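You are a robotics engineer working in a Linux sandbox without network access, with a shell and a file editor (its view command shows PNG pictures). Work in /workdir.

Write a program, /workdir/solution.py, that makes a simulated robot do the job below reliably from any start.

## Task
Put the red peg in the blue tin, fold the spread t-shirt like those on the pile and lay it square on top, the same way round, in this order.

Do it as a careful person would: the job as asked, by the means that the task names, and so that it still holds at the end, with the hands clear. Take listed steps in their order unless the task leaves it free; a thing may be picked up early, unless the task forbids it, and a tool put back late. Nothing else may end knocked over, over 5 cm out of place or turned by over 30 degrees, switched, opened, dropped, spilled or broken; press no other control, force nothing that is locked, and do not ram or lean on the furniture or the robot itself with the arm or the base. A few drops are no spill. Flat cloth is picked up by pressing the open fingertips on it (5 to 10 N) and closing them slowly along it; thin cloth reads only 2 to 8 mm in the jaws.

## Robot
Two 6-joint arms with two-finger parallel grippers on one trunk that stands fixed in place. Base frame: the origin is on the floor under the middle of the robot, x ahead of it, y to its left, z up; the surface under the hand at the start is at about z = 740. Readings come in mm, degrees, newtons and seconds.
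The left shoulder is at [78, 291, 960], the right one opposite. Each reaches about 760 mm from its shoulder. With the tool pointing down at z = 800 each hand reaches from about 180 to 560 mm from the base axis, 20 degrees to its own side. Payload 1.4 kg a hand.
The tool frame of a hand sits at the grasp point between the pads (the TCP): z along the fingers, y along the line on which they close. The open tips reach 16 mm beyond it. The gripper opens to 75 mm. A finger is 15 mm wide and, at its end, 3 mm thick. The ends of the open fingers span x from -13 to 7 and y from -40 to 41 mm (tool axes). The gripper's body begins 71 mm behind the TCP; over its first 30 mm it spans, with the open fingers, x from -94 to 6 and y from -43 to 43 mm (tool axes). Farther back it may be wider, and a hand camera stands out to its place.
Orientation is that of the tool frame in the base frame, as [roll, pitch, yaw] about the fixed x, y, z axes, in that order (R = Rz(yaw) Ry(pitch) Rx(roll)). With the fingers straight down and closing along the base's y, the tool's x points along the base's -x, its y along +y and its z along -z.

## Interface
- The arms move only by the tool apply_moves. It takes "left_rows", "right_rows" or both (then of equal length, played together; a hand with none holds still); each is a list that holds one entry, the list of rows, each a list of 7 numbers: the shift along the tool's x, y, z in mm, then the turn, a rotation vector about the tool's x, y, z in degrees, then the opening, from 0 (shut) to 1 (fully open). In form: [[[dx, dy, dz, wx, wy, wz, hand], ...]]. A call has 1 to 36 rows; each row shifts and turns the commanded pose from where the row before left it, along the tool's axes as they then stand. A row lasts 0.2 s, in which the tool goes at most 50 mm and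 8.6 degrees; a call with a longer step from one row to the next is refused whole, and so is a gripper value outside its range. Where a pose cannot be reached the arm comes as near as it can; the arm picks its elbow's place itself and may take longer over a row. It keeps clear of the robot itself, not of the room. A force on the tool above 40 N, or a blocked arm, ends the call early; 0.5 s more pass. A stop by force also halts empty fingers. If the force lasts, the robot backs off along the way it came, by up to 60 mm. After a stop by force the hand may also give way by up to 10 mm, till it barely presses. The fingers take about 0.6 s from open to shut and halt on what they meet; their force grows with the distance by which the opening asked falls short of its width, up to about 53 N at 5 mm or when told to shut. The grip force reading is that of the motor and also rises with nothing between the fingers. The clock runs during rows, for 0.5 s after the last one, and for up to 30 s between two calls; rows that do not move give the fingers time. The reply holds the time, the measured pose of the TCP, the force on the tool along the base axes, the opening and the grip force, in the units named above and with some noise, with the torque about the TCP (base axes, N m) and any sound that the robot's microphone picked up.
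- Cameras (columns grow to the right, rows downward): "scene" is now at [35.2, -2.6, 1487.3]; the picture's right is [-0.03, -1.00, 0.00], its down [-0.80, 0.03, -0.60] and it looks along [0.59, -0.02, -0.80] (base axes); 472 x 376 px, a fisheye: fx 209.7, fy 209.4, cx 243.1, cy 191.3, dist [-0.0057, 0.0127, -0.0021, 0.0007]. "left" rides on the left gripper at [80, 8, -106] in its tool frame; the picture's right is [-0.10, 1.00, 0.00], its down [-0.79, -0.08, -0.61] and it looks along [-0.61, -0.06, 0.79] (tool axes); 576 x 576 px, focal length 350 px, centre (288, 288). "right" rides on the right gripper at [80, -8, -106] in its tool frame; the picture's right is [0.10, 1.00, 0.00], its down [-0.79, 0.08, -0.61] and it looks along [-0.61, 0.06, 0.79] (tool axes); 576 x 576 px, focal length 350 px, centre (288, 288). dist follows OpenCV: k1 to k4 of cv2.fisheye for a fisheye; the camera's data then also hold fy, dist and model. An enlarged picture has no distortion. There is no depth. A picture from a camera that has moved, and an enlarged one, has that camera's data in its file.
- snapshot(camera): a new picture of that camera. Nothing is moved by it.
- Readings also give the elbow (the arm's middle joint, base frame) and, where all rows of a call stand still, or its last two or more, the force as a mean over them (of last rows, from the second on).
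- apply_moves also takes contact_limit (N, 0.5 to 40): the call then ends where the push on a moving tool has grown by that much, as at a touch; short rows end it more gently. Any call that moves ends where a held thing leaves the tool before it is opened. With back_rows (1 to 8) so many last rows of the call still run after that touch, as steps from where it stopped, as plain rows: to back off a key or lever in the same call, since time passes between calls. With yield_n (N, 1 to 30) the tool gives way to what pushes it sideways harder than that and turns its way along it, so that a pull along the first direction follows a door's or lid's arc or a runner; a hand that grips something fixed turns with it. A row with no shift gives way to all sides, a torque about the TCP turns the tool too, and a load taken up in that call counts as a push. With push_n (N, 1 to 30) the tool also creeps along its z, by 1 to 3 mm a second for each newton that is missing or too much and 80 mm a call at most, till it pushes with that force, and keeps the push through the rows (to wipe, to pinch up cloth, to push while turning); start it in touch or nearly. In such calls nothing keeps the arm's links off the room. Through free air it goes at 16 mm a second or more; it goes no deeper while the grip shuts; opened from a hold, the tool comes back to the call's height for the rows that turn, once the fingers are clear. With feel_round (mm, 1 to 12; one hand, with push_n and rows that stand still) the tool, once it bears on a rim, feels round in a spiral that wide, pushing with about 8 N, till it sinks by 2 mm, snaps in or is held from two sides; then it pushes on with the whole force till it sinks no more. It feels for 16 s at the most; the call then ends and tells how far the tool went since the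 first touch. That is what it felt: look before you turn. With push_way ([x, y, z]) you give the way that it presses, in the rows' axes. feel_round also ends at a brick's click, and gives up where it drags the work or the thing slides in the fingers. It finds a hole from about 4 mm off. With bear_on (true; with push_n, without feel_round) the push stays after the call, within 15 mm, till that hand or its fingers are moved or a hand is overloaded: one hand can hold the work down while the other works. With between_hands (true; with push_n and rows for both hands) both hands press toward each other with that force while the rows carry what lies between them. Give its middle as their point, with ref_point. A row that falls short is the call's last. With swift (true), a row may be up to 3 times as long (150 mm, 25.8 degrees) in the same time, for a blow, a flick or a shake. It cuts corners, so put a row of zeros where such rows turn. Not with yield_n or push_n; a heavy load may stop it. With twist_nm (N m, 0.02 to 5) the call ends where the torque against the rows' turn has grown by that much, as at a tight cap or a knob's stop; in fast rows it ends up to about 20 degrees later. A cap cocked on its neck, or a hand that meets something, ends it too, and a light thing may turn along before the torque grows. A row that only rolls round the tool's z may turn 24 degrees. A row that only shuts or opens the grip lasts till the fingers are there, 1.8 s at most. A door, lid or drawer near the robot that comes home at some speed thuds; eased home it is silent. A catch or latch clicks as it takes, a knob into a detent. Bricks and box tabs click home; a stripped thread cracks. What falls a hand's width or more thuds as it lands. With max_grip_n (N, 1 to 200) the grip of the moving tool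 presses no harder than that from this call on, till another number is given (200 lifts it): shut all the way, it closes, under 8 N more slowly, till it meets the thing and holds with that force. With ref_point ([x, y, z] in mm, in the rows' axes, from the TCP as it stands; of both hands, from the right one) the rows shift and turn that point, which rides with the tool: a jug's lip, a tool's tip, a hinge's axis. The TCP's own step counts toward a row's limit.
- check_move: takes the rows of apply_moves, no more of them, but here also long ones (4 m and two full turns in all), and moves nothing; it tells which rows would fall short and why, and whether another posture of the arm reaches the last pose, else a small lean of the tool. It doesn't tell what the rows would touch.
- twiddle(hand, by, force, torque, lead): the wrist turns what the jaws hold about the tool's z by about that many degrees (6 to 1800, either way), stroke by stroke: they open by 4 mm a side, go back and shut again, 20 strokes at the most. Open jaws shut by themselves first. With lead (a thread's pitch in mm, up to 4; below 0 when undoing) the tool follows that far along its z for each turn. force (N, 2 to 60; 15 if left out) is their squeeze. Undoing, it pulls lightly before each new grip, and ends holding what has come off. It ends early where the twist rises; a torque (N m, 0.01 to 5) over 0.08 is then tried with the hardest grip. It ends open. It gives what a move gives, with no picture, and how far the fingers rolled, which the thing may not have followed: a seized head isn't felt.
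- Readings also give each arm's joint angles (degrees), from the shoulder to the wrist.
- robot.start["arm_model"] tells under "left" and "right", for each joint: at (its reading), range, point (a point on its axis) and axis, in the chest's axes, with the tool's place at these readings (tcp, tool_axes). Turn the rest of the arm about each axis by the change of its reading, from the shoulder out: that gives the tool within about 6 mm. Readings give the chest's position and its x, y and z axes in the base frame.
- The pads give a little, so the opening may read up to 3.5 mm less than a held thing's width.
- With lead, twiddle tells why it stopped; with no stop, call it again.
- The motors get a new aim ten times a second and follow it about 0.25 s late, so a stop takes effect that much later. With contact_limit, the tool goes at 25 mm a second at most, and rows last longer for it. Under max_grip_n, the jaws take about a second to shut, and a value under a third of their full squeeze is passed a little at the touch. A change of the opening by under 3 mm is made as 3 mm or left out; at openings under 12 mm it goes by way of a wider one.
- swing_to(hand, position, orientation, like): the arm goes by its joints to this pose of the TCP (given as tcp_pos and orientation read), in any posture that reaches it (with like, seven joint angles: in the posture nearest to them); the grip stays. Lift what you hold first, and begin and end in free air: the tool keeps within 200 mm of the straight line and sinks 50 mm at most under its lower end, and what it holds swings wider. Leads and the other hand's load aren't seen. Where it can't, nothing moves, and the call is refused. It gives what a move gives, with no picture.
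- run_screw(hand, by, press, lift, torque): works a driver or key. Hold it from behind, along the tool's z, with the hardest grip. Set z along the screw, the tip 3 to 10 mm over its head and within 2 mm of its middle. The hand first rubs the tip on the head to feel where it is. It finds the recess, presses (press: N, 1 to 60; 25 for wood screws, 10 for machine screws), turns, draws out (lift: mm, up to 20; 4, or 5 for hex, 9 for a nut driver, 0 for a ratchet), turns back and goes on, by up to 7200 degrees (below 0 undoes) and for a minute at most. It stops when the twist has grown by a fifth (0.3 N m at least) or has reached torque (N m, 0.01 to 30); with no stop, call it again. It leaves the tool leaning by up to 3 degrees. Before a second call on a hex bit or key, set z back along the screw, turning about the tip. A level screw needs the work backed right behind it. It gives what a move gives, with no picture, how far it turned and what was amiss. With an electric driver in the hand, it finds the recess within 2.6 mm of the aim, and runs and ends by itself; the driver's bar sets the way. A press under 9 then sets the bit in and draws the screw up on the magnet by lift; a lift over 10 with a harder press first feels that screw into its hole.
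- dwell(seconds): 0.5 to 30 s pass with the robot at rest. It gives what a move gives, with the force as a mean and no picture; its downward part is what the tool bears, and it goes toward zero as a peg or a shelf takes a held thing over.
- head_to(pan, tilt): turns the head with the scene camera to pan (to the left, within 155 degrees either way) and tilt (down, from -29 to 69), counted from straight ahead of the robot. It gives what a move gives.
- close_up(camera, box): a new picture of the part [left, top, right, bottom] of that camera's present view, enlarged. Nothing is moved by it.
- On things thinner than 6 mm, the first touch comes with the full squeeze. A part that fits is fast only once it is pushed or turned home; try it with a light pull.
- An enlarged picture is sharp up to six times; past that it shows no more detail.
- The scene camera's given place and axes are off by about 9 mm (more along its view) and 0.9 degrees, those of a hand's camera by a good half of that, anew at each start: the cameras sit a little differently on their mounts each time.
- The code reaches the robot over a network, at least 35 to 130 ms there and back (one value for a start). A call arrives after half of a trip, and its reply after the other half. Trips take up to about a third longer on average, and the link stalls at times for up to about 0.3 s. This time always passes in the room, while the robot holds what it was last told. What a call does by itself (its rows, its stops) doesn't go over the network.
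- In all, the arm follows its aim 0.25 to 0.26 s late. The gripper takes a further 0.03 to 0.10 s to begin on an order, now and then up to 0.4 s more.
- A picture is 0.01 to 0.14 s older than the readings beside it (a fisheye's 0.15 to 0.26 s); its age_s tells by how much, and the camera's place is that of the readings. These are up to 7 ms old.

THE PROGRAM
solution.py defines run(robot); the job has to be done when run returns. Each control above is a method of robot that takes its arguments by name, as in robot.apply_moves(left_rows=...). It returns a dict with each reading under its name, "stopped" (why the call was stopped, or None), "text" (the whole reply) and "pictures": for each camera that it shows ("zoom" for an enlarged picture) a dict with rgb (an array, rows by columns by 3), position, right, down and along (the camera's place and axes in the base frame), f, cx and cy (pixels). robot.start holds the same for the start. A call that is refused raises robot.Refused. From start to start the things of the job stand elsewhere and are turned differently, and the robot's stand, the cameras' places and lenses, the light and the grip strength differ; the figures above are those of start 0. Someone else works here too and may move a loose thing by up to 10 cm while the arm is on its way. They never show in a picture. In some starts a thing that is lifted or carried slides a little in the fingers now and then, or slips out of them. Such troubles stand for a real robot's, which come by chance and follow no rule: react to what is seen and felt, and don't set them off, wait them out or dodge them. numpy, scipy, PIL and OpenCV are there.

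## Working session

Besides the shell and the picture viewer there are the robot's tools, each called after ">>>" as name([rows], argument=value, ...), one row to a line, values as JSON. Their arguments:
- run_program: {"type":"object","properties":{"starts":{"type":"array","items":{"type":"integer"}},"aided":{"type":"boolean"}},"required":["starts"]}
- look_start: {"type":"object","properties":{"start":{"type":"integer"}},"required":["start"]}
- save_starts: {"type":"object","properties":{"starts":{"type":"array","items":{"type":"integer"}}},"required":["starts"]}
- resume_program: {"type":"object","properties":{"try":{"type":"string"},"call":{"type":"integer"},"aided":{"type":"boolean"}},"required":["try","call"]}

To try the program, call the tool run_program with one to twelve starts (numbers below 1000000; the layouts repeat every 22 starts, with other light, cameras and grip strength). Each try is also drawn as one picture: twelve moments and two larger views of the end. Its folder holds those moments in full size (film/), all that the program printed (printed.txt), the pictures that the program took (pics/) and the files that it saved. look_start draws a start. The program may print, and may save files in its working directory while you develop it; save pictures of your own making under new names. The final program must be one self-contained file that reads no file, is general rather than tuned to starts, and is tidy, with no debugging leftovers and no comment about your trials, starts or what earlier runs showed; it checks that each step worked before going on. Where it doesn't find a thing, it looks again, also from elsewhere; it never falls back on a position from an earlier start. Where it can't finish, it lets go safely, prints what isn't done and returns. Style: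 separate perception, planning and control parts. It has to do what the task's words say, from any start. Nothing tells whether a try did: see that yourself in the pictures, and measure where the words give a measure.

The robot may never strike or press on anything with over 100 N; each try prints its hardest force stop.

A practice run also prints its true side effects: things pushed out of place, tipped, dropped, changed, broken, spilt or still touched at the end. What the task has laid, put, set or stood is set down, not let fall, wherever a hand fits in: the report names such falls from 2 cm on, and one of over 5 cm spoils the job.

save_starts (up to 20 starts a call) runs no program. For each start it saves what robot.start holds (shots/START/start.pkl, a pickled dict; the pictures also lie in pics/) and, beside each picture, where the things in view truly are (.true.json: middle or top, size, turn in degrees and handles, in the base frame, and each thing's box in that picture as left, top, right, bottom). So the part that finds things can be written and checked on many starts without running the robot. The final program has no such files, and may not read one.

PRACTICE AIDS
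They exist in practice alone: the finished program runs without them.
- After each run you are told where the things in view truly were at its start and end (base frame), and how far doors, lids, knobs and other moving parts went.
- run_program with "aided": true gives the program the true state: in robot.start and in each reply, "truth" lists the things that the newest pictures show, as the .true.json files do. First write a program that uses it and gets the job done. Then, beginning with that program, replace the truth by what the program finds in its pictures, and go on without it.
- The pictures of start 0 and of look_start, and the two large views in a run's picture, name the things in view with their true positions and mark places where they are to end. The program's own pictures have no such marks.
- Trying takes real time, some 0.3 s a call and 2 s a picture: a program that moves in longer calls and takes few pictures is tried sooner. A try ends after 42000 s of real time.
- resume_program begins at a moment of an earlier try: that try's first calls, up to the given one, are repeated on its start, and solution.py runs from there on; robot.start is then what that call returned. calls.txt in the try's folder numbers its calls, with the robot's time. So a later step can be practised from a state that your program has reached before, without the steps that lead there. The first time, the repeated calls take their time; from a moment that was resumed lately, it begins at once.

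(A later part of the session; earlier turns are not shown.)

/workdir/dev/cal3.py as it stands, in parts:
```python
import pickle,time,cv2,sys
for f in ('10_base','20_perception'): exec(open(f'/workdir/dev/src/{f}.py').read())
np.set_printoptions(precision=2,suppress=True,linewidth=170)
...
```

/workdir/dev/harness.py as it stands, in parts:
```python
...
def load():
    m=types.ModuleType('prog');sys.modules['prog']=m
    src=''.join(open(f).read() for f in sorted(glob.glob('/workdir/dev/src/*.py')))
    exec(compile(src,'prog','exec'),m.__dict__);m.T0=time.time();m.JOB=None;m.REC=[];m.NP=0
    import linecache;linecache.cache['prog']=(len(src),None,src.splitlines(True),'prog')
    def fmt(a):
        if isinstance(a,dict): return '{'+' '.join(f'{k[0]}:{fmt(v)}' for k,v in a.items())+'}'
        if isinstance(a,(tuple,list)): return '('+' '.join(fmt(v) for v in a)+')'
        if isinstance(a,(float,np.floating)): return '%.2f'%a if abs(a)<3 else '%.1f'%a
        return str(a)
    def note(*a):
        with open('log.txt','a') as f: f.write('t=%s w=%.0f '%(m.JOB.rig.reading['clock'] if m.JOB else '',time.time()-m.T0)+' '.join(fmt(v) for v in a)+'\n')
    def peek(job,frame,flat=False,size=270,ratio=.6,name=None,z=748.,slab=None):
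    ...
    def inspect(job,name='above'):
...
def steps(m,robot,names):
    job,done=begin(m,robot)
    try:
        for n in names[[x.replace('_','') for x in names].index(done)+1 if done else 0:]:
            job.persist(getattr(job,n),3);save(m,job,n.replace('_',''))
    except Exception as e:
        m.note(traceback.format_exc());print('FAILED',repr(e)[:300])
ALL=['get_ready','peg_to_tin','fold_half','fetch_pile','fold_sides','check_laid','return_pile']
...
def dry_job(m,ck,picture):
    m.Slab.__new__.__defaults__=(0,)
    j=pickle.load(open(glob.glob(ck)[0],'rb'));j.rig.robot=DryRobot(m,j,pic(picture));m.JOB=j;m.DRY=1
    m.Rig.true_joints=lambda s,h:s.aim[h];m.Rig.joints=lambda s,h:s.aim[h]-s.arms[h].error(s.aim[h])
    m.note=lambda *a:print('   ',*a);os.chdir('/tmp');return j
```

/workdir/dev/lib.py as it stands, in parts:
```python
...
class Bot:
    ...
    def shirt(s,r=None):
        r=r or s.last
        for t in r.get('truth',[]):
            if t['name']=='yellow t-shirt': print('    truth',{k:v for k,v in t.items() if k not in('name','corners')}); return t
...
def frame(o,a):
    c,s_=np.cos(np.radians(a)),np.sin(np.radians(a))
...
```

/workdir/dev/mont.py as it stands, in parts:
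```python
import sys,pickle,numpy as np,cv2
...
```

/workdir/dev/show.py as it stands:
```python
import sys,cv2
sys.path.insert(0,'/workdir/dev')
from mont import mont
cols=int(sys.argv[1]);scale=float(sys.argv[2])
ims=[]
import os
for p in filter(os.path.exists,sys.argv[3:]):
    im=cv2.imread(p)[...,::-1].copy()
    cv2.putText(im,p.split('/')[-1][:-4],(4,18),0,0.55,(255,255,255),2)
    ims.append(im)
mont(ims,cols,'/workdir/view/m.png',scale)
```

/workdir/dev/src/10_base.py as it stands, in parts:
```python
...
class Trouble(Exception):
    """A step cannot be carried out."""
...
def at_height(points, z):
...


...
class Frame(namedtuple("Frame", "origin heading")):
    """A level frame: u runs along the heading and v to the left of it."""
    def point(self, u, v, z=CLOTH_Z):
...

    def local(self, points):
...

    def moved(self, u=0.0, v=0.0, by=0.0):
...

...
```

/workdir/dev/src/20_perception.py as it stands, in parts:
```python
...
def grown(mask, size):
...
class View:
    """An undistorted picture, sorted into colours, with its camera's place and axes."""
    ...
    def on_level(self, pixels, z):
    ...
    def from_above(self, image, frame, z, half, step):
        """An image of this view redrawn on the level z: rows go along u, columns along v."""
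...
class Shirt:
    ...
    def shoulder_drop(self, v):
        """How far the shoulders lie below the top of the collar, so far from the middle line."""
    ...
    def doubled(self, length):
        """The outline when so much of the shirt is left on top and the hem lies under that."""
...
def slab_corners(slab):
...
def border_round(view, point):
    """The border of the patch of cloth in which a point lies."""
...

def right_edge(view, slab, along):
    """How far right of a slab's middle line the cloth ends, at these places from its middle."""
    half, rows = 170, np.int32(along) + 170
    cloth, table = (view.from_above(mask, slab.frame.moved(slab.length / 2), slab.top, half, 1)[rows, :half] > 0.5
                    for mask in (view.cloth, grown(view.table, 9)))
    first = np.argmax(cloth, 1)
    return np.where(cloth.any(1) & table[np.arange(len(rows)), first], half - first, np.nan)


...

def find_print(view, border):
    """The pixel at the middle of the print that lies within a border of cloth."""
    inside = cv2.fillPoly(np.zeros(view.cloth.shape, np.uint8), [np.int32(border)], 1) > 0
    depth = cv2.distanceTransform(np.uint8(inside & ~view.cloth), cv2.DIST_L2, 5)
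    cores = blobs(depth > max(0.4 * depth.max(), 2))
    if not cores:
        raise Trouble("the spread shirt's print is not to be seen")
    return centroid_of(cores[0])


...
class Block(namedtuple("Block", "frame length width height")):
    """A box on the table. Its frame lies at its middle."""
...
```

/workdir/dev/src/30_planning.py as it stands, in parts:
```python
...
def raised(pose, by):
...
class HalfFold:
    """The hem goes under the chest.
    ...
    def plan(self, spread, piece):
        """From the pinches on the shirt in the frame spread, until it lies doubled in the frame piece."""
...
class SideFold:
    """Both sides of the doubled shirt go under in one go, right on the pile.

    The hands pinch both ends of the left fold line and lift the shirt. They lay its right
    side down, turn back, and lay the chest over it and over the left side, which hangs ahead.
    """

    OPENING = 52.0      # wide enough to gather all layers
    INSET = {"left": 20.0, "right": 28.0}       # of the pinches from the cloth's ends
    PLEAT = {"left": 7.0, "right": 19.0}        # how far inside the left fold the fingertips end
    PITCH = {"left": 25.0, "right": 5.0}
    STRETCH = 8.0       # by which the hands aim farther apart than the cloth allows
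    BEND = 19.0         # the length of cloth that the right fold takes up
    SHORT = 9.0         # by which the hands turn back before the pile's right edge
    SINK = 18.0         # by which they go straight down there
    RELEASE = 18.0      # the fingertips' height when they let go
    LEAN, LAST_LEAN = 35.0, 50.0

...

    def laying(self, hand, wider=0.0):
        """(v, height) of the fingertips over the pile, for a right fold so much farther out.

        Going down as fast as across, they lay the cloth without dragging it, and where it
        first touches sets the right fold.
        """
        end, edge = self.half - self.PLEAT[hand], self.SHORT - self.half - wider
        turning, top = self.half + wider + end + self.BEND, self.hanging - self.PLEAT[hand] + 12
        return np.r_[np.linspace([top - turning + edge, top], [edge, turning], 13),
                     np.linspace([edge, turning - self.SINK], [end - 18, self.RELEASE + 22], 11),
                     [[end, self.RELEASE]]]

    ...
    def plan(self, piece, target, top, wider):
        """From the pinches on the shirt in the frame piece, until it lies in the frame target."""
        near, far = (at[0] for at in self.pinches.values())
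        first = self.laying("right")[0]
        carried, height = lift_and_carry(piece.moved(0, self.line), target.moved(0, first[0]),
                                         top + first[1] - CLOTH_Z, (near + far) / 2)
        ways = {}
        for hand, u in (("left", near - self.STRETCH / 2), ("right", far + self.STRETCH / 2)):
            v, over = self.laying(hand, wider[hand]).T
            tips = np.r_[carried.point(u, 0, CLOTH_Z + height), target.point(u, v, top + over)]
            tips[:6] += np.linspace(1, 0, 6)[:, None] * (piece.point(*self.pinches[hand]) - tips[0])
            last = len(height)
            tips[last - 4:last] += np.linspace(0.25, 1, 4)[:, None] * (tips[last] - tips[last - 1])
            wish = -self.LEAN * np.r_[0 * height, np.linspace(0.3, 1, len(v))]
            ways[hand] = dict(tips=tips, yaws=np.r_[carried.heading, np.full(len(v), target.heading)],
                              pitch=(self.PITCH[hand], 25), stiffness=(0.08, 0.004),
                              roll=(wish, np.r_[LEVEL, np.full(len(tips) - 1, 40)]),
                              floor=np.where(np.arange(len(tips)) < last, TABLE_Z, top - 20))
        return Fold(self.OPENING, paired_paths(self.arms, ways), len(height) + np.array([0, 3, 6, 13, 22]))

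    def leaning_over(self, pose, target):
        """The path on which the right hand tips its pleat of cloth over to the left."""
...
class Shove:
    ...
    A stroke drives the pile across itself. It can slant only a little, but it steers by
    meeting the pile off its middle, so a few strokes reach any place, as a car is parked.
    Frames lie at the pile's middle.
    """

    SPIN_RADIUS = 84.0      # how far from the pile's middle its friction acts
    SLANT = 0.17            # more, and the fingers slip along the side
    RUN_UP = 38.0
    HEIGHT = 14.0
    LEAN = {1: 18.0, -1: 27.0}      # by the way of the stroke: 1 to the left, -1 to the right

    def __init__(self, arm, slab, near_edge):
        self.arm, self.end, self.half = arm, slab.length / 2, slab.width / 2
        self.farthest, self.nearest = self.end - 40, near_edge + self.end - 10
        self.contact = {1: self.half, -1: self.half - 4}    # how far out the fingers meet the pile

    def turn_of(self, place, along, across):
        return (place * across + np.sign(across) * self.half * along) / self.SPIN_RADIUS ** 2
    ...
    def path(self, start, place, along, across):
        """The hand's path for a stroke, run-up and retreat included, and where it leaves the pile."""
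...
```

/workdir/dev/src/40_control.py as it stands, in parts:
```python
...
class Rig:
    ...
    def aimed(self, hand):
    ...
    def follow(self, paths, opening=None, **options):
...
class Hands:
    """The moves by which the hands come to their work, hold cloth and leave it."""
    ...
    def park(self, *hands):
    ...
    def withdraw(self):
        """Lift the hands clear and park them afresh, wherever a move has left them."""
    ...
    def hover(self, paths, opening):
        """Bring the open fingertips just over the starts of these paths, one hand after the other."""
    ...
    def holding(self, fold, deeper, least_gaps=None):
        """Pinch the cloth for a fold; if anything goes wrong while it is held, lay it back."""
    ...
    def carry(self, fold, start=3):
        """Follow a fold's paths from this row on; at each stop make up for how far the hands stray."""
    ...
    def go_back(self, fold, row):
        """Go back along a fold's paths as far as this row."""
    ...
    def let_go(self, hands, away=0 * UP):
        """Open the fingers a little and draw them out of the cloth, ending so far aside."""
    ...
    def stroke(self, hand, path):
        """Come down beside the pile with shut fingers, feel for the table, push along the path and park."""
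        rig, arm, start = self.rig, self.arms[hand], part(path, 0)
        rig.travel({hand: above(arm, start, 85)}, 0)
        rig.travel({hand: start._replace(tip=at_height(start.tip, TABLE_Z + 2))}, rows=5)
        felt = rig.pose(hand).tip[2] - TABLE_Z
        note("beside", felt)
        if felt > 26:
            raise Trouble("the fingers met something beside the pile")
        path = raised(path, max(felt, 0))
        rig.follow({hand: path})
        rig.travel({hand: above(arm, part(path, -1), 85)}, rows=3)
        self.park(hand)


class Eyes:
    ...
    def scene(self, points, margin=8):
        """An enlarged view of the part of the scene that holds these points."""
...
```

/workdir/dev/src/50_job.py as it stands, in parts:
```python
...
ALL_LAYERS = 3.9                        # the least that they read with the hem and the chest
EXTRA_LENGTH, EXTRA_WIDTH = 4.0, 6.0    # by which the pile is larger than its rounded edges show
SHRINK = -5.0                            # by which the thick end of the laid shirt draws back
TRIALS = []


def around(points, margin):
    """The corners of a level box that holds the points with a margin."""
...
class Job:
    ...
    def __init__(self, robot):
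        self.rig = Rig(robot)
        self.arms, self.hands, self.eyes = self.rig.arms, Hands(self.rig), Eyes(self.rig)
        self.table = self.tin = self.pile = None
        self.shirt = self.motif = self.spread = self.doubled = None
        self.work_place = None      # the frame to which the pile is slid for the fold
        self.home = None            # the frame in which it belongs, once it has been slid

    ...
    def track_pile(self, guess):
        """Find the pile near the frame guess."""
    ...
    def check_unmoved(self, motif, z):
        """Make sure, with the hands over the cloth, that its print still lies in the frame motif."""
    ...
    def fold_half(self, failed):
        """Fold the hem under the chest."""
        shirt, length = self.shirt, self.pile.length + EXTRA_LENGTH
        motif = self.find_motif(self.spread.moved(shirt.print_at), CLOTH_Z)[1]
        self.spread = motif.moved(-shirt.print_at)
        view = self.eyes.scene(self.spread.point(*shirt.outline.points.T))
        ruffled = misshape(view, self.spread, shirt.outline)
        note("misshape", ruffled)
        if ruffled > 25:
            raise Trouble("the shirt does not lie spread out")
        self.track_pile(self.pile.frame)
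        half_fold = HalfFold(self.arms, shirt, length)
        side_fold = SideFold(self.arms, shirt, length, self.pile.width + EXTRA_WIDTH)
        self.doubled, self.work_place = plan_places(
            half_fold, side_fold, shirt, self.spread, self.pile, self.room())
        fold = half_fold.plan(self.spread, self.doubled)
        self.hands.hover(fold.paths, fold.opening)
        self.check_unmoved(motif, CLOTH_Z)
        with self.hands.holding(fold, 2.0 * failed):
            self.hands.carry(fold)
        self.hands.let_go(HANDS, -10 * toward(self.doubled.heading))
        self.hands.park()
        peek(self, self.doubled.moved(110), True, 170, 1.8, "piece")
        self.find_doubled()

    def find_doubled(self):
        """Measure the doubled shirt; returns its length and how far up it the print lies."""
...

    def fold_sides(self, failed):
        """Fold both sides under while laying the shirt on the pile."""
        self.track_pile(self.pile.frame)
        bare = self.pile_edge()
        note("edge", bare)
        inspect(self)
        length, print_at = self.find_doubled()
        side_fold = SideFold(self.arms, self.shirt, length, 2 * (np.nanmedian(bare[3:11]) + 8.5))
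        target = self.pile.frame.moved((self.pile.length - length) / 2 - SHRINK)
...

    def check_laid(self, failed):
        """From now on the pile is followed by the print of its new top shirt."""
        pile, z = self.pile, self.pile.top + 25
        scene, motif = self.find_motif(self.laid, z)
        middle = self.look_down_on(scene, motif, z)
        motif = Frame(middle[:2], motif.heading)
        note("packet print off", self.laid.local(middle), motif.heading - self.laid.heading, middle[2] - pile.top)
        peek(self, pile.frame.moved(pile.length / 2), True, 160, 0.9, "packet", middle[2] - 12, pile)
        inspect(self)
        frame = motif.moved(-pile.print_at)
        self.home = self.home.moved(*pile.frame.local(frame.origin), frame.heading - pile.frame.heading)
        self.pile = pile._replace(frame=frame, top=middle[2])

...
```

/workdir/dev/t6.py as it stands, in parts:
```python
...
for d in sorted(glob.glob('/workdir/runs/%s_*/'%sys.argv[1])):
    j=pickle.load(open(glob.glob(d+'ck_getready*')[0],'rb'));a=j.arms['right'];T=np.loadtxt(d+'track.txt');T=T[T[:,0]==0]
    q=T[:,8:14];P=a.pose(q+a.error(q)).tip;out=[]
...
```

```bash
cd /workdir; python3 - <<'EOF'
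def sub(f,a,b,n=1):
    s=open(f).read();assert s.count(a)>=1,(f,a);open(f,'w').write(s.replace(a,b,n))
def between(f,a,b,new):
    s=open(f).read();i=s.index(a);j=s.index(b,i);open(f,'w').write(s[:i]+new+s[j:])
B,P,L,C,J=['dev/src/'+n+'.py' for n in('10_base','20_perception','30_planning','40_control','50_job')]
between(P,"def right_edge(","def find_print(",'''def right_edges(view, slab):
    """How far right of a slab's middle line cloth ends, all along its lower and its upper half.

    Places where the cloth does not border on the bare table are left out.
    """
    half = 170
    cloth, table = (view.from_above(mask, slab.frame.moved(slab.length / 2), slab.top, half, 1)[:, :half] > 0.5
                    for mask in (view.cloth, grown(view.table, 9)))
    first, rows = np.argmax(cloth, 1), np.arange(len(cloth))
    seen = cloth.any(1) & table[rows, first] & (abs(abs(rows - half) / slab.length - 0.25) < 0.16)
    return [half - first[seen & part] for part in (rows < half, rows > half)]


def measure_slab(view, motif, top):
    """The folded shirt whose print lies in the frame motif."""
    border = border_round(view, motif.point(0, 0, top))
    u, v = motif.local(view.on_level(border, top - 11)).T
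    beside = (u > 0.5 * u.min()) & (u < 0.7 * u.max())
    width = np.median(v[beside & (v > 0)]) - np.median(v[beside & (v < 0)])
    print_at = -np.median(u[(u < 0) & (abs(v) < 0.35 * width)])
    return Slab(motif.moved(-print_at), print_at + u.max(), width, top, print_at)


''')
between(L,'    PLEAT = {"left"','    def laying(','''    OFFSET = {"left": 0.0, "right": 4.0}        # of the pinches, to the left of the fold line
    PLEAT = {"left": 13.0, "right": 26.0}       # how far inside the left fold the fingertips end
    PITCH = {"left": 25.0, "right": 5.0}
    BEND = {"left": 17.0, "right": 22.0}        # the length of cloth that the right fold takes up
    SHORT = {"left": 11.0, "right": 6.0}        # by which the hands turn back before the pile's right edge
    SINK = 18.0         # by which they go straight down there
    STRETCH = 8.0       # by which the hands aim farther apart than the cloth allows
    RELEASE = 18.0      # the fingertips' height when they let go
    LEAN, LAST_LEAN = 35.0, 50.0

    def __init__(self, arms, shirt, length, width):
        self.arms, self.half = arms, width / 2
        self.hanging = shirt.half_span + self.half + 35
        far_end = min(length - shirt.shoulder_drop(self.half), shirt.length - length - HalfFold.BEND)
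        self.pinches = {hand: (u, self.half + self.OFFSET[hand]) for hand, u in (
            ("left", self.INSET["left"]), ("right", far_end - self.INSET["right"]))}

''')
sub(L,'''self.SHORT - self.half - wider
        turning, top = self.half + wider + end + self.BEND, self.hanging - self.PLEAT[hand] + 12''','''self.SHORT[hand] - self.half - wider
        turning, top = self.half + wider + end + self.BEND[hand], self.hanging - self.PLEAT[hand]''')
sub(L,"piece.moved(0, self.line), target","piece.moved(0, self.half), target")
sub(L,"    HEIGHT = 14.0\n","    HEIGHT = 9.0            # of the fingertips over the table\n")
sub(C,"at_height(start.tip, TABLE_Z + 2))","at_height(start.tip, TABLE_Z - 1))")
sub(C,"if felt > 26:","if felt > 15:")
sub(C,"raised(path, max(felt, 0))","raised(path, felt)")
sub(J,'''EXTRA_LENGTH, EXTRA_WIDTH = 4.0, 6.0    # by which the pile is larger than its rounded edges show
SHRINK = -5.0                            # by which the thick end of the laid shirt draws back
TRIALS = []
''','''EXTRA_LENGTH = 9.0                      # by which the pile is longer than its rounded ends show
ROUNDING = 5.5                          # by which its side lies beyond the edge that shows
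COLLAR_OUT = 3.0                        # by which the laid shirt is aimed toward the collar's end
MOST_OVERHANG = 24.0                    # by which its higher edge may show beyond the pile's
''')
sub(J,"length, self.pile.width + EXTRA_WIDTH)\n        self.doubled","length, self.pile.width)\n        self.doubled")
between(J,"    def fold_sides(","    def check_laid",'''    def pile_edges(self):
        return right_edges(self.eyes.scene(around(slab_corners(self.pile), 45)), self.pile)

    def overhanging(self, bare):
        """The hands at whose end the laid shirt's right fold lies too far beyond the pile's bare edge."""
        edges = self.pile_edges()
        note("edge", [np.percentile(e, [10, 50, 90]) - bare if len(e) else None for e in edges])
        peek(self, self.pile.frame.moved(self.pile.length / 2), True, 160, 0.9, "held%.0f" % self.rig.reading["clock"], self.pile.top + 15, self.pile)
        inspect(self)
        return [hand for hand, edge in zip(HANDS, edges) if np.sum(edge > bare + MOST_OVERHANG) > 8]

    def fold_sides(self, failed):
        """Fold both sides under while laying the shirt on the pile."""
        self.track_pile(self.pile.frame)
        edges = np.concatenate(self.pile_edges())
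        inspect(self)
        if len(edges) < 20:
            raise Trouble("the pile's right edge is not to be seen")
        bare, (length, print_at) = np.median(edges), self.find_doubled()
        note("bare", bare)
        side_fold = SideFold(self.arms, self.shirt, length, 2 * (bare + ROUNDING))
        target = self.pile.frame.moved((self.pile.length - length) / 2 + COLLAR_OUT)
        wider = dict.fromkeys(HANDS, 0.0)
        fold = side_fold.plan(self.doubled, target, self.pile.top, wider)
        self.hands.hover(fold.paths, fold.opening)
        self.check_unmoved(self.doubled.moved(print_at), CLOTH_Z + 3)
        with self.hands.holding(fold, 2.0 * failed, {"right": ALL_LAYERS} if failed < 2 else None):
            self.hands.carry(fold)
            for _ in range(3):
                too_wide = self.overhanging(bare)
                if not too_wide:
                    break
                wider.update({hand: wider[hand] - 7 for hand in too_wide})
                self.hands.go_back(fold, fold.stops[0])
                fold = side_fold.plan(self.doubled, target, self.pile.top, wider)
                self.hands.carry(fold, fold.stops[0] - 1)
        self.laid = target.moved(print_at)
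        self.hands.let_go(["left"])
        self.hands.park("left")
        self.rig.follow({"right": side_fold.leaning_over(self.rig.aimed("right"), target)})
        self.hands.let_go(["right"])
        self.hands.park("right")
        note("released", self.overhanging(bare))

''')
sub(J,"        self.work_place = None ","        self.laid = None            # the frame in which the print has been laid on the pile\n        self.work_place = None ")
sub(J,"middle[2] - 12, pile)\n        inspect(self)\n","middle[2] - 12, pile)\n")
EOF
cat > dev/t2.py <<'EOF'
import sys;sys.path.insert(0,'/workdir/dev')
from harness import *
m=load();d='/workdir/runs/025_start286/';j=dry_job(m,d+'ck_getready*','/workdir/start0/pics/000_left')
j.hands=m.Hands(j.rig);j.home=None;v=m.View(j.rig.robot.pic)
peg=m.Block(m.Frame(np.array([367.,125]),14.),70,18,16);tin=m.Tin(np.array([388.,253]),50,40)
st={'in':0,'n':0};m.Job.peg_in=lambda s,v:peg._replace(frame=m.Frame(tin.centre,0)) if st['in'] else peg;m.Job.tin_in=lambda s,v:tin
m.Rig.gap=lambda s,h:15. if s.opening[h]==0 else s.opening[h]
rp=m.Job.release_peg
def rel(s): rp(s);st['in']=1
m.Job.release_peg=rel
m.Job.find_motif=lambda s,g,z,*a:(v,g);m.lower_edge=lambda *a:66;m.Job.look_down_on=lambda s,sc,mo,z:mo.point(0,0,z);m.Job.check_unmoved=lambda *a:None;m.misshape=lambda *a:0
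re_=m.right_edges
def edges(v,s): re_(v,s);st['n']+=1;return [np.full(60,120 if st['n']==2 else 89)]*2
m.right_edges=edges;m.note=lambda *a:None;m.DRY=1
for n in ALL[1:]: getattr(j,n)(0);print(n,j.rig.robot.n,j.rig.robot.rows)
j.hands.withdraw()
sf=m.SideFold(j.arms,j.shirt,231,189);print(sf.pinches,[sf.laying(h)[[0,12,13,-1]].ravel() for h in m.HANDS])
EOF
python3 dev/t2.py
cat > solution.py <<'EOF'
import sys; sys.path.insert(0,'/workdir/dev')
from harness import *
def run(robot):
    m=load();steps(m,robot,ALL)
EOF
cat > dev/rep2.py <<'EOF'
import sys,glob,re,subprocess
ds=sorted(glob.glob('/workdir/runs/%s_*'%sys.argv[1]))
for d in ds:
    L=[l.split(' ',2)[-1].strip() for l in open(d+'/log.txt')];g=lambda k:[l for l in L if l.startswith(k)]
    gaps=[re.findall(r'\] ([\d.]+)\)',l) for l in g('pinched')+g('carried')[-1:]]
    print(d.split('start')[1],'len',*[l.split(') ')[1].split()[0] for l in g('doubled')][-1:],'gaps',' '.join('/'.join('%.1f'%float(x) for x in a) for a in gaps),'strokes',len(g('stroke')),*g('bare'),*[l[13:] for l in g('packet print')],*[t[:90] for t in g('TROUBLE')],*g('Traceback'))
    E=[' '.join(re.findall(r'None|-?\d+(?=\.)',l)) for l in g('edge')];T=g('TRUE')[1:]
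    for k,e in enumerate(E):
        if k<len(T):
            n=[int(x) for x in re.findall(r'-?\d+',T[k])]
            print('   neck %d %d NR %d %d FR %d %d FL %d %d NL %d %d top %d |'%(*n[:10],n[18]),e)
        else: print('   ',e)
subprocess.run(['python3','/workdir/dev/show.py','5','0.85']+[d+'/'+(sys.argv[2] if len(sys.argv)>2 else 'packet')+'.png' for d in ds])
EOF
```

```text
peg_to_tin 24 51
fold_half 36 183
fetch_pile 51 313
fold_sides 80 544
check_laid 80 544
return_pile 95 688
{'left': (20.0, 94.5), 'right': (168.62519270370996, 98.5)} [array([ 98.6, 375.1, -83.5, 193. , -83.5, 175. ,  81.5,  18. ]), array([ 88.6, 362.1, -88.5, 185. , -88.5, 167. ,  68.5,  18. ])]
```

>>> run_program(starts=[308,310,312,313,315,318,320,322,323,324,326,327], aided=true)

```text
start 308: the program ran to its end; ended at 363 s after 229 calls; force stops 0; side effects: none; picture: runs/026_start308/film.png
truly, at the start (base frame, mm): red peg middle [444.0, 122.0, 748.0], turned 6.0 degrees; blue tin inside top [420.0, 232.0, 744.0], turned -24.0 degrees; yellow t-shirt middle [501.0, -139.0, 742.0], its own corners (two of the hem, then the upper outer ends) [[253.0, 2.0, 742.0], [288.0, -329.0, 742.0], [642.0, -378.0, 743.0], [589.0, 124.0, 743.0]], the middle of its top edge [703.0, -118.0, 742.0], 100% lying open; blue tin middle [420.0, 232.0, 763.0], turned -114.0 degrees
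truly, at the end (base frame, mm): red peg middle [418.0, 234.0, 752.0], turned -12.0 degrees; blue tin inside top [420.0, 232.0, 744.0], turned -24.0 degrees; yellow t-shirt middle [395.0, -505.0, 796.0], its own corners (two of the hem, then the upper outer ends) [[483.0, -481.0, 783.0], [466.0, -522.0, 783.0], [414.0, -477.0, 783.0], [433.0, -538.0, 799.0]], the middle of its top edge [508.0, -502.0, 783.0], 29% lying open; blue tin middle [420.0, 232.0, 763.0], turned -114.0 degrees; folded yellow t-shirt middle [406.0, -514.0, 771.0], turned -93.0 degrees; folded yellow t-shirt middle [416.0, -519.0, 750.0], turned -95.0 degrees

start 310: the program ran to its end; ended at 366 s after 229 calls; force stops 0; side effects: none; picture: runs/026_start310/film.png
truly, at the start (base frame, mm): red peg middle [343.0, 83.0, 748.0], turned -46.0 degrees; blue tin inside top [581.0, 235.0, 744.0], turned 19.0 degrees; yellow t-shirt middle [501.0, -139.0, 742.0], its own corners (two of the hem, then the upper outer ends) [[253.0, 2.0, 742.0], [288.0, -329.0, 742.0], [642.0, -378.0, 743.0], [589.0, 124.0, 743.0]], the middle of its top edge [703.0, -118.0, 742.0], 100% lying open; blue tin middle [581.0, 235.0, 763.0], turned -71.0 degrees
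truly, at the end (base frame, mm): red peg middle [574.0, 233.0, 752.0], turned -4.0 degrees; blue tin inside top [580.0, 234.0, 744.0], turned 19.0 degrees; yellow t-shirt middle [451.0, -492.0, 796.0], its own corners (two of the hem, then the upper outer ends) [[564.0, -490.0, 783.0], [526.0, -535.0, 783.0], [465.0, -461.0, 783.0], [475.0, -539.0, 795.0]], the middle of its top edge [551.0, -521.0, 783.0], 26% lying open; folded yellow t-shirt middle [456.0, -500.0, 771.0], turned -109.0 degrees; folded yellow t-shirt middle [464.0, -504.0, 750.0], turned -111.0 degrees; blue tin middle [580.0, 234.0, 763.0], turned -71.0 degrees

start 312: the program ran to its end; ended at 436 s after 265 calls; force stops 0; side effects: none; picture: runs/026_start312/film.png
truly, at the start (base frame, mm): red peg middle [450.0, 71.0, 748.0], turned -23.0 degrees; blue tin inside top [514.0, 177.0, 744.0], turned -10.0 degrees; yellow t-shirt middle [551.0, -189.0, 742.0], its own corners (two of the hem, then the upper outer ends) [[303.0, -48.0, 742.0], [338.0, -379.0, 742.0], [692.0, -428.0, 743.0], [639.0, 74.0, 743.0]], the middle of its top edge [753.0, -168.0, 742.0], 100% lying open; blue tin middle [514.0, 177.0, 763.0], turned -100.0 degrees; folded yellow t-shirt middle [475.0, -556.0, 771.0], turned -94.0 degrees
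truly, at the end (base frame, mm): red peg middle [516.0, 175.0, 752.0], turned -14.0 degrees; blue tin inside top [514.0, 177.0, 744.0], turned -10.0 degrees; yellow t-shirt middle [464.0, -534.0, 795.0], its own corners (two of the hem, then the upper outer ends) [[544.0, -523.0, 783.0], [513.0, -538.0, 786.0], [505.0, -511.0, 783.0], [499.0, -580.0, 793.0]], the middle of its top edge [591.0, -536.0, 782.0], 30% lying open; blue tin middle [514.0, 177.0, 763.0], turned -100.0 degrees; folded yellow t-shirt middle [474.0, -547.0, 771.0], turned -96.0 degrees; folded yellow t-shirt middle [483.0, -556.0, 750.0], turned -98.0 degrees; medium clay pot middle [410.0, 710.0, 1141.0], turned 0.0 degrees

start 313: the program ran to its end; ended at 423 s after 258 calls; force stops 0; side effects: none; picture: runs/026_start313/film.png
truly, at the start (base frame, mm): red peg middle [451.0, 90.0, 748.0], turned -19.0 degrees; yellow t-shirt middle [501.0, -189.0, 742.0], its own corners (two of the hem, then the upper outer ends) [[253.0, -48.0, 742.0], [288.0, -379.0, 742.0], [642.0, -428.0, 743.0], [589.0, 74.0, 743.0]], the middle of its top edge [703.0, -168.0, 742.0], 100% lying open; blue tin middle [450.0, 221.0, 763.0], turned -65.0 degrees
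truly, at the end (base frame, mm): red peg middle [449.0, 219.0, 752.0], turned -11.0 degrees; blue tin inside top [450.0, 221.0, 744.0], turned 25.0 degrees; yellow t-shirt middle [456.0, -554.0, 795.0], its own corners (two of the hem, then the upper outer ends) [[566.0, -561.0, 783.0], [513.0, -569.0, 783.0], [467.0, -536.0, 783.0], [474.0, -599.0, 797.0]], the middle of its top edge [571.0, -581.0, 783.0], 28% lying open; blue tin middle [450.0, 221.0, 763.0], turned -65.0 degrees; folded yellow t-shirt middle [457.0, -560.0, 771.0], turned -106.0 degrees; folded yellow t-shirt middle [466.0, -565.0, 750.0], turned -108.0 degrees; medium clay pot middle [360.0, 710.0, 1141.0], turned 0.0 degrees

start 315: the program ran to its end; ended at 354 s after 227 calls; force stops 0; side effects: none; picture: runs/026_start315/film.png
truly, at the start (base frame, mm): red peg middle [321.0, 37.0, 748.0], turned -10.0 degrees; blue tin inside top [350.0, 261.0, 744.0], turned 33.0 degrees; yellow t-shirt middle [451.0, -139.0, 742.0], its own corners (two of the hem, then the upper outer ends) [[203.0, 2.0, 742.0], [238.0, -329.0, 742.0], [592.0, -378.0, 743.0], [539.0, 124.0, 743.0]], the middle of its top edge [653.0, -118.0, 742.0], 100% lying open; blue tin middle [350.0, 261.0, 763.0], turned -57.0 degrees; folded yellow t-shirt middle [375.0, -516.0, 771.0], turned -100.0 degrees; folded yellow t-shirt middle [383.0, -530.0, 750.0], turned -102.0 degrees
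truly, at the end (base frame, mm): red peg middle [355.0, 263.0, 752.0], turned -3.0 degrees; blue tin inside top [351.0, 261.0, 744.0], turned 32.0 degrees; yellow t-shirt middle [372.0, -512.0, 795.0], its own corners (two of the hem, then the upper outer ends) [[477.0, -501.0, 783.0], [456.0, -535.0, 783.0], [400.0, -492.0, 783.0], [386.0, -555.0, 797.0]], the middle of its top edge [481.0, -521.0, 785.0], 27% lying open; blue tin middle [351.0, 261.0, 763.0], turned -58.0 degrees; folded yellow t-shirt middle [372.0, -514.0, 771.0], turned -100.0 degrees; folded yellow t-shirt middle [381.0, -525.0, 750.0], turned -102.0 degrees

start 318: the program ran to its end; ended at 374 s after 236 calls; force stops 0; side effects: none; picture: runs/026_start318/film.png
truly, at the start (base frame, mm): red peg middle [503.0, 110.0, 748.0], turned -48.0 degrees; blue tin inside top [481.0, 226.0, 744.0], turned -6.0 degrees; yellow t-shirt middle [551.0, -139.0, 742.0], its own corners (two of the hem, then the upper outer ends) [[303.0, 2.0, 742.0], [338.0, -329.0, 742.0], [692.0, -378.0, 743.0], [639.0, 124.0, 743.0]], the middle of its top edge [753.0, -118.0, 742.0], 100% lying open; blue tin middle [481.0, 226.0, 763.0], turned -96.0 degrees
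truly, at the end (base frame, mm): red peg middle [480.0, 227.0, 752.0], turned -9.0 degrees; blue tin inside top [481.0, 226.0, 744.0], turned -6.0 degrees; yellow t-shirt middle [460.0, -476.0, 795.0], its own corners (two of the hem, then the upper outer ends) [[556.0, -416.0, 783.0], [534.0, -467.0, 783.0], [462.0, -445.0, 783.0], [506.0, -508.0, 803.0]], the middle of its top edge [565.0, -450.0, 784.0], 27% lying open; blue tin middle [481.0, 226.0, 763.0], turned -96.0 degrees; folded yellow t-shirt middle [470.0, -475.0, 771.0], turned -77.0 degrees; folded yellow t-shirt middle [482.0, -471.0, 750.0], turned -78.0 degrees

start 320: the program ran to its end; ended at 559 s after 328 calls; force stops 0; side effects: none; picture: runs/026_start320/film.png
truly, at the start (base frame, mm): red peg middle [360.0, 55.0, 748.0], turned -1.0 degrees; blue tin inside top [499.0, 167.0, 744.0], turned 11.0 degrees; yellow t-shirt middle [501.0, -189.0, 742.0], its own corners (two of the hem, then the upper outer ends) [[253.0, -48.0, 742.0], [288.0, -379.0, 742.0], [642.0, -428.0, 743.0], [589.0, 74.0, 743.0]], the middle of its top edge [703.0, -168.0, 742.0], 100% lying open; blue tin middle [499.0, 167.0, 763.0], turned -79.0 degrees
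truly, at the end (base frame, mm): red peg middle [499.0, 165.0, 752.0], turned -16.0 degrees; blue tin inside top [499.0, 167.0, 744.0], turned 11.0 degrees; yellow t-shirt middle [484.0, -559.0, 795.0], its own corners (two of the hem, then the upper outer ends) [[565.0, -583.0, 783.0], [548.0, -574.0, 783.0], [531.0, -517.0, 783.0], [503.0, -614.0, 800.0]], the middle of its top edge [594.0, -612.0, 780.0], 27% lying open; blue tin middle [499.0, 167.0, 763.0], turned -79.0 degrees; folded yellow t-shirt middle [485.0, -564.0, 771.0], turned -118.0 degrees; medium clay pot middle [360.0, 710.0, 1141.0], turned 0.0 degrees; folded yellow t-shirt middle [493.0, -567.0, 750.0], turned -123.0 degrees

start 322: the program ran to its end; ended at 389 s after 243 calls; force stops 0; side effects: none; picture: runs/026_start322/film.png
truly, at the start (base frame, mm): red peg middle [369.0, 2.0, 748.0], turned 13.0 degrees; blue tin inside top [546.0, 196.0, 744.0], turned 10.0 degrees; yellow t-shirt middle [551.0, -189.0, 742.0], its own corners (two of the hem, then the upper outer ends) [[303.0, -48.0, 742.0], [338.0, -379.0, 742.0], [692.0, -428.0, 743.0], [639.0, 74.0, 743.0]], the middle of its top edge [753.0, -168.0, 742.0], 100% lying open; blue tin middle [546.0, 196.0, 763.0], turned -80.0 degrees; folded yellow t-shirt middle [448.0, -543.0, 771.0], turned -84.0 degrees; folded yellow t-shirt middle [461.0, -546.0, 750.0], turned -86.0 degrees
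truly, at the end (base frame, mm): red peg middle [549.0, 194.0, 752.0], turned -12.0 degrees; blue tin inside top [546.0, 196.0, 744.0], turned 10.0 degrees; yellow t-shirt middle [438.0, -540.0, 796.0], its own corners (two of the hem, then the upper outer ends) [[535.0, -518.0, 783.0], [494.0, -513.0, 783.0], [455.0, -497.0, 783.0], [477.0, -574.0, 797.0]], the middle of its top edge [557.0, -536.0, 783.0], 28% lying open; folded yellow t-shirt middle [446.0, -544.0, 771.0], turned -87.0 degrees; folded yellow t-shirt middle [459.0, -545.0, 750.0], turned -88.0 degrees; blue tin middle [546.0, 196.0, 763.0], turned -80.0 degrees; medium clay pot middle [410.0, 710.0, 1141.0], turned 0.0 degrees

start 323: the program ran to its end; ended at 460 s after 284 calls; force stops 0; side effects: none; picture: runs/026_start323/film.png
truly, at the start (base frame, mm): red peg middle [462.0, 66.0, 748.0], turned -31.0 degrees; blue tin inside top [515.0, 171.0, 744.0], turned -1.0 degrees; yellow t-shirt middle [551.0, -189.0, 742.0], its own corners (two of the hem, then the upper outer ends) [[303.0, -48.0, 742.0], [338.0, -379.0, 742.0], [692.0, -428.0, 743.0], [639.0, 74.0, 743.0]], the middle of its top edge [753.0, -168.0, 742.0], 100% lying open; blue tin middle [515.0, 171.0, 763.0], turned -91.0 degrees
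truly, at the end (base frame, mm): red peg middle [512.0, 172.0, 752.0], turned -15.0 degrees; blue tin inside top [515.0, 171.0, 744.0], turned -1.0 degrees; yellow t-shirt middle [491.0, -570.0, 797.0], its own corners (two of the hem, then the upper outer ends) [[599.0, -516.0, 783.0], [569.0, -588.0, 783.0], [495.0, -548.0, 782.0], [531.0, -608.0, 798.0]], the middle of its top edge [601.0, -567.0, 783.0], 26% lying open; blue tin middle [515.0, 171.0, 763.0], turned -91.0 degrees; folded yellow t-shirt middle [490.0, -576.0, 771.0], turned -89.0 degrees; folded yellow t-shirt middle [501.0, -579.0, 750.0], turned -89.0 degrees; medium clay pot middle [410.0, 710.0, 1141.0], turned 0.0 degrees

start 324: the program ran to its end; ended at 416 s after 257 calls; force stops 0; side effects: none; picture: runs/026_start324/film.png
truly, at the start (base frame, mm): red peg middle [341.0, 29.0, 748.0], turned -34.0 degrees; blue tin inside top [567.0, 178.0, 744.0], turned 15.0 degrees; yellow t-shirt middle [501.0, -189.0, 742.0], its own corners (two of the hem, then the upper outer ends) [[253.0, -48.0, 742.0], [288.0, -379.0, 742.0], [642.0, -428.0, 743.0], [589.0, 74.0, 743.0]], the middle of its top edge [703.0, -168.0, 742.0], 100% lying open; blue tin middle [567.0, 178.0, 763.0], turned -75.0 degrees
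truly, at the end (base frame, mm): red peg middle [563.0, 177.0, 752.0], turned -11.0 degrees; blue tin inside top [567.0, 178.0, 744.0], turned 15.0 degrees; yellow t-shirt middle [510.0, -566.0, 795.0], its own corners (two of the hem, then the upper outer ends) [[554.0, -489.0, 785.0], [586.0, -565.0, 787.0], [547.0, -525.0, 783.0], [571.0, -570.0, 796.0]], the middle of its top edge [606.0, -495.0, 783.0], 29% lying open; blue tin middle [567.0, 178.0, 763.0], turned -75.0 degrees; medium clay pot middle [360.0, 710.0, 1141.0], turned 0.0 degrees; folded yellow t-shirt middle [515.0, -572.0, 771.0], turned -61.0 degrees; folded yellow t-shirt middle [522.0, -578.0, 750.0], turned -59.0 degrees

start 326: the program ran to its end; ended at 424 s after 254 calls; force stops 0; side effects: none; picture: runs/026_start326/film.png
truly, at the start (base frame, mm): red peg middle [373.0, 135.0, 748.0], turned 14.0 degrees; blue tin inside top [386.0, 256.0, 744.0], turned -5.0 degrees; yellow t-shirt middle [551.0, -89.0, 742.0], its own corners (two of the hem, then the upper outer ends) [[303.0, 52.0, 742.0], [338.0, -279.0, 742.0], [692.0, -328.0, 743.0], [639.0, 174.0, 743.0]], the middle of its top edge [753.0, -68.0, 742.0], 100% lying open; blue tin middle [386.0, 256.0, 763.0], turned -95.0 degrees
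truly, at the end (base frame, mm): red peg middle [388.0, 254.0, 752.0], turned -7.0 degrees; blue tin inside top [386.0, 256.0, 744.0], turned -5.0 degrees; yellow t-shirt middle [509.0, -467.0, 796.0], its own corners (two of the hem, then the upper outer ends) [[623.0, -448.0, 783.0], [584.0, -503.0, 783.0], [538.0, -434.0, 783.0], [539.0, -504.0, 803.0]], the middle of its top edge [614.0, -490.0, 783.0], 27% lying open; blue tin middle [386.0, 256.0, 763.0], turned -95.0 degrees; folded yellow t-shirt middle [513.0, -473.0, 771.0], turned -102.0 degrees; folded yellow t-shirt middle [522.0, -482.0, 750.0], turned -104.0 degrees

start 327: the program ran to its end; ended at 357 s after 230 calls; force stops 0; side effects: none; picture: runs/026_start327/film.png
truly, at the start (base frame, mm): red peg middle [480.0, -3.0, 748.0], turned -6.0 degrees; blue tin inside top [497.0, 200.0, 744.0], turned 40.0 degrees; yellow t-shirt middle [551.0, -189.0, 742.0], its own corners (two of the hem, then the upper outer ends) [[303.0, -48.0, 742.0], [338.0, -379.0, 742.0], [692.0, -428.0, 743.0], [639.0, 74.0, 743.0]], the middle of its top edge [753.0, -168.0, 742.0], 100% lying open; blue tin middle [497.0, 200.0, 763.0], turned -50.0 degrees; folded yellow t-shirt middle [455.0, -550.0, 771.0], turned -73.0 degrees; folded yellow t-shirt middle [468.0, -549.0, 750.0], turned -76.0 degrees
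truly, at the end (base frame, mm): red peg middle [495.0, 194.0, 752.0], turned -11.0 degrees; blue tin inside top [497.0, 200.0, 744.0], turned 40.0 degrees; yellow t-shirt middle [451.0, -553.0, 795.0], its own corners (two of the hem, then the upper outer ends) [[539.0, -493.0, 783.0], [528.0, -538.0, 783.0], [457.0, -519.0, 783.0], [486.0, -588.0, 796.0]], the middle of its top edge [556.0, -510.0, 783.0], 28% lying open; blue tin middle [497.0, 200.0, 763.0], turned -50.0 degrees; folded yellow t-shirt middle [455.0, -552.0, 771.0], turned -74.0 degrees; folded yellow t-shirt middle [468.0, -553.0, 750.0], turned -75.0 degrees; medium clay pot middle [410.0, 710.0, 1141.0], turned 0.0 degrees
```

```bash
cd /workdir; sed -i "s/'5','0.85'/'6','0.8'/" dev/rep2.py; python3 dev/rep2.py 026
```

```text
308 len 232.1 gaps 2.7/3.2 7.1/6.8 6.6/6.5 strokes 8 bare 88.5 off [7.9 6.1] -1.50 23.8
   neck 103 -1 NR -98 -86 FR 91 -100 FL 114 45 NL -116 78 top 835 | 3 5 7 11 14 17
   neck 100 19 NR -98 -86 FR 91 -89 FL 94 107 NL -102 99 top 828 | 1 5 7 2 4 6
310 len 228.3 gaps 3.1/3.1 7.5/7.5 4.8/4.8 strokes 8 bare 88.0 off [1.5 2.1] -2.50 29.0
   neck 100 -7 NR -122 -49 FR 91 -97 FL 97 72 NL -98 85 top 835 | -2 -1 5 12 16 19
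   neck 96 11 NR -106 -63 FR 91 -85 FL 95 98 NL -97 95 top 834 | -2 -1 0 5 7 8
312 len 240.2 gaps 2.7/2.9 7.1/6.9 4.5/6.3 strokes 10 bare 89.0 off [ 9.9 14.8] -1.50 24.0
   neck 109 25 NR -96 -109 FR 100 -114 FL 103 48 NL -121 76 top 847 | 31 33 34 35 37 38
   neck 108 20 NR -105 -85 FR 93 -104 FL 104 47 NL -119 77 top 843 | 12 16 20 28 31 31
   neck 107 19 NR -104 -81 FR 93 -75 FL 104 48 NL -122 76 top 842 | 3 15 17 14 16 17
   neck 115 25 NR -103 -80 FR 93 -75 FL 90 116 NL -111 103 top 827 | -1 7 13 10 12 14
313 len 232.0 gaps 3.1/2.4 5.0/6.6 4.3/5.8 strokes 11 bare 88.0 off [13.4 12.5] -4.0 22.6
   neck 104 15 NR -102 -98 FR 100 -95 FL 110 56 NL -110 79 top 836 | 17 30 32 18 19 23
   neck 104 5 NR -101 -88 FR 102 -84 FL 114 52 NL -108 84 top 835 | 8 10 11 12 13 14
   neck 114 11 NR -101 -87 FR 105 -79 FL 100 106 NL -94 99 top 828 | 1 7 9 7 7 9
315 len 229.3 gaps 3.1/3.1 5.0/5.0 4.5/4.8 strokes 7 bare 89.0 off [10.8  4.6] 1.00 28.7
   neck 102 -1 NR -79 -90 FR 95 -101 FL 96 67 NL -105 80 top 829 | -3 0 3 13 16 18
   neck 108 12 NR -78 -90 FR 98 -94 FL 100 91 NL -97 91 top 829 | -3 0 3 6 10 11
318 len 227.3 gaps 2.8/2.8 6.4/7.3 5.9/4.8 strokes 9 bare 88.0 off [4.1 6.4] -6.0 28.8
   neck 96 -13 NR -109 -81 FR 84 -102 FL 113 36 NL -104 81 top 832 | 2 10 15 21 22 23
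   neck 97 3 NR -112 -76 FR 84 -94 FL 95 96 NL -95 94 top 833 | 0 3 8 13 14 15
320 len 231.9 gaps 3.0/3.2 8.0/7.5 4.5/4.0 strokes 19 bare 89.0 off [13.5 -2.1] 1.00 35.7 TROUBLE return_pile the pile does not slide to its place
   neck 107 -6 NR -96 -87 FR 98 -96 FL 123 42 NL -109 74 top 838 | 12 29 32 8 10 15
   neck 107 -8 NR -87 -96 FR 100 -99 FL 123 40 NL -111 69 top 835 | 10 32 36 10 13 16
   neck 108 -6 NR -89 -97 FR 105 -88 FL 123 44 NL -110 72 top 831 | 5 27 33 5 6 7
   neck 116 4 NR -90 -88 FR 120 -77 FL 95 98 NL -106 84 top 826 | 1 15 21 2 5 6
322 len 232.3 gaps 2.9/2.5 3.4/7.4 3.0/3.8 strokes 8 bare 89.0 off [6.7 3. ] -3.0 32.6
   neck 105 -6 NR -105 -92 FR 107 -81 FL 119 42 NL -108 74 top 841 | 15 27 28 24 26 28
   neck 105 -2 NR -107 -67 FR 108 -71 FL 118 45 NL -108 76 top 832 | -4 6 8 11 12 13
   neck 111 2 NR -106 -66 FR 111 -68 FL 94 94 NL -100 90 top 830 | -4 8 9 10 11 12
323 len 227.5 gaps 2.8/3.1 7.3/6.3 5.9/6.3 strokes 16 bare 88.0 off [16.7  5.2] -2.00 34.2 TROUBLE return_pile the pile does not slide to its place
   neck 107 -7 NR -101 -74 FR 103 -85 FL 94 72 NL -99 81 top 832 | -2 0 6 16 20 22
   neck 110 10 NR -101 -74 FR 108 -70 FL 98 99 NL -90 88 top 830 | -2 0 1 11 12 12
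324 len 245.0 gaps 2.3/2.1 6.5/8.0 3.9/5.0 strokes 11 bare 89.0 off [15.7 10.2] 2.00 18.3
   neck 106 10 NR -84 -101 FR 105 -99 FL 78 68 NL -122 83 top 851 | 10 25 26 22 30 36
   neck 108 16 NR -120 -43 FR 111 -83 FL 108 46 NL -124 80 top 849 | -1 -1 1 12 16 20
   neck 115 25 NR -84 -79 FR 114 -76 FL 90 123 NL -110 94 top 825 | -1 -1 0 8 14 15
326 len 231.0 gaps 3.1/2.4 6.8/7.3 4.0/4.4 strokes 10 bare 88.5 off [7.7 1.9] -5.5 27.5
   neck 100 -8 NR -80 -108 FR 90 -86 FL 91 70 NL -111 80 top 836 | 12 28 38 11 12 14
   neck 102 -7 NR -83 -93 FR 98 -79 FL 88 71 NL -112 79 top 834 | 1 12 19 12 16 19
   neck 101 4 NR -101 -73 FR 96 -72 FL 102 86 NL -98 92 top 827 | 0 13 19 7 12 13
327 len 229.8 gaps 3.2/3.2 7.6/7.2 4.3/7.2 strokes 8 bare 88.0 off [11.7  2.1] 3.0 30.2
   neck 104 3 NR -105 -79 FR 102 -93 FL 114 51 NL -107 77 top 832 | 4 6 11 19 21 23
   neck 108 13 NR -104 -79 FR 107 -87 FL 98 97 NL -100 90 top 831 | 4 6 9 15 18 20
```

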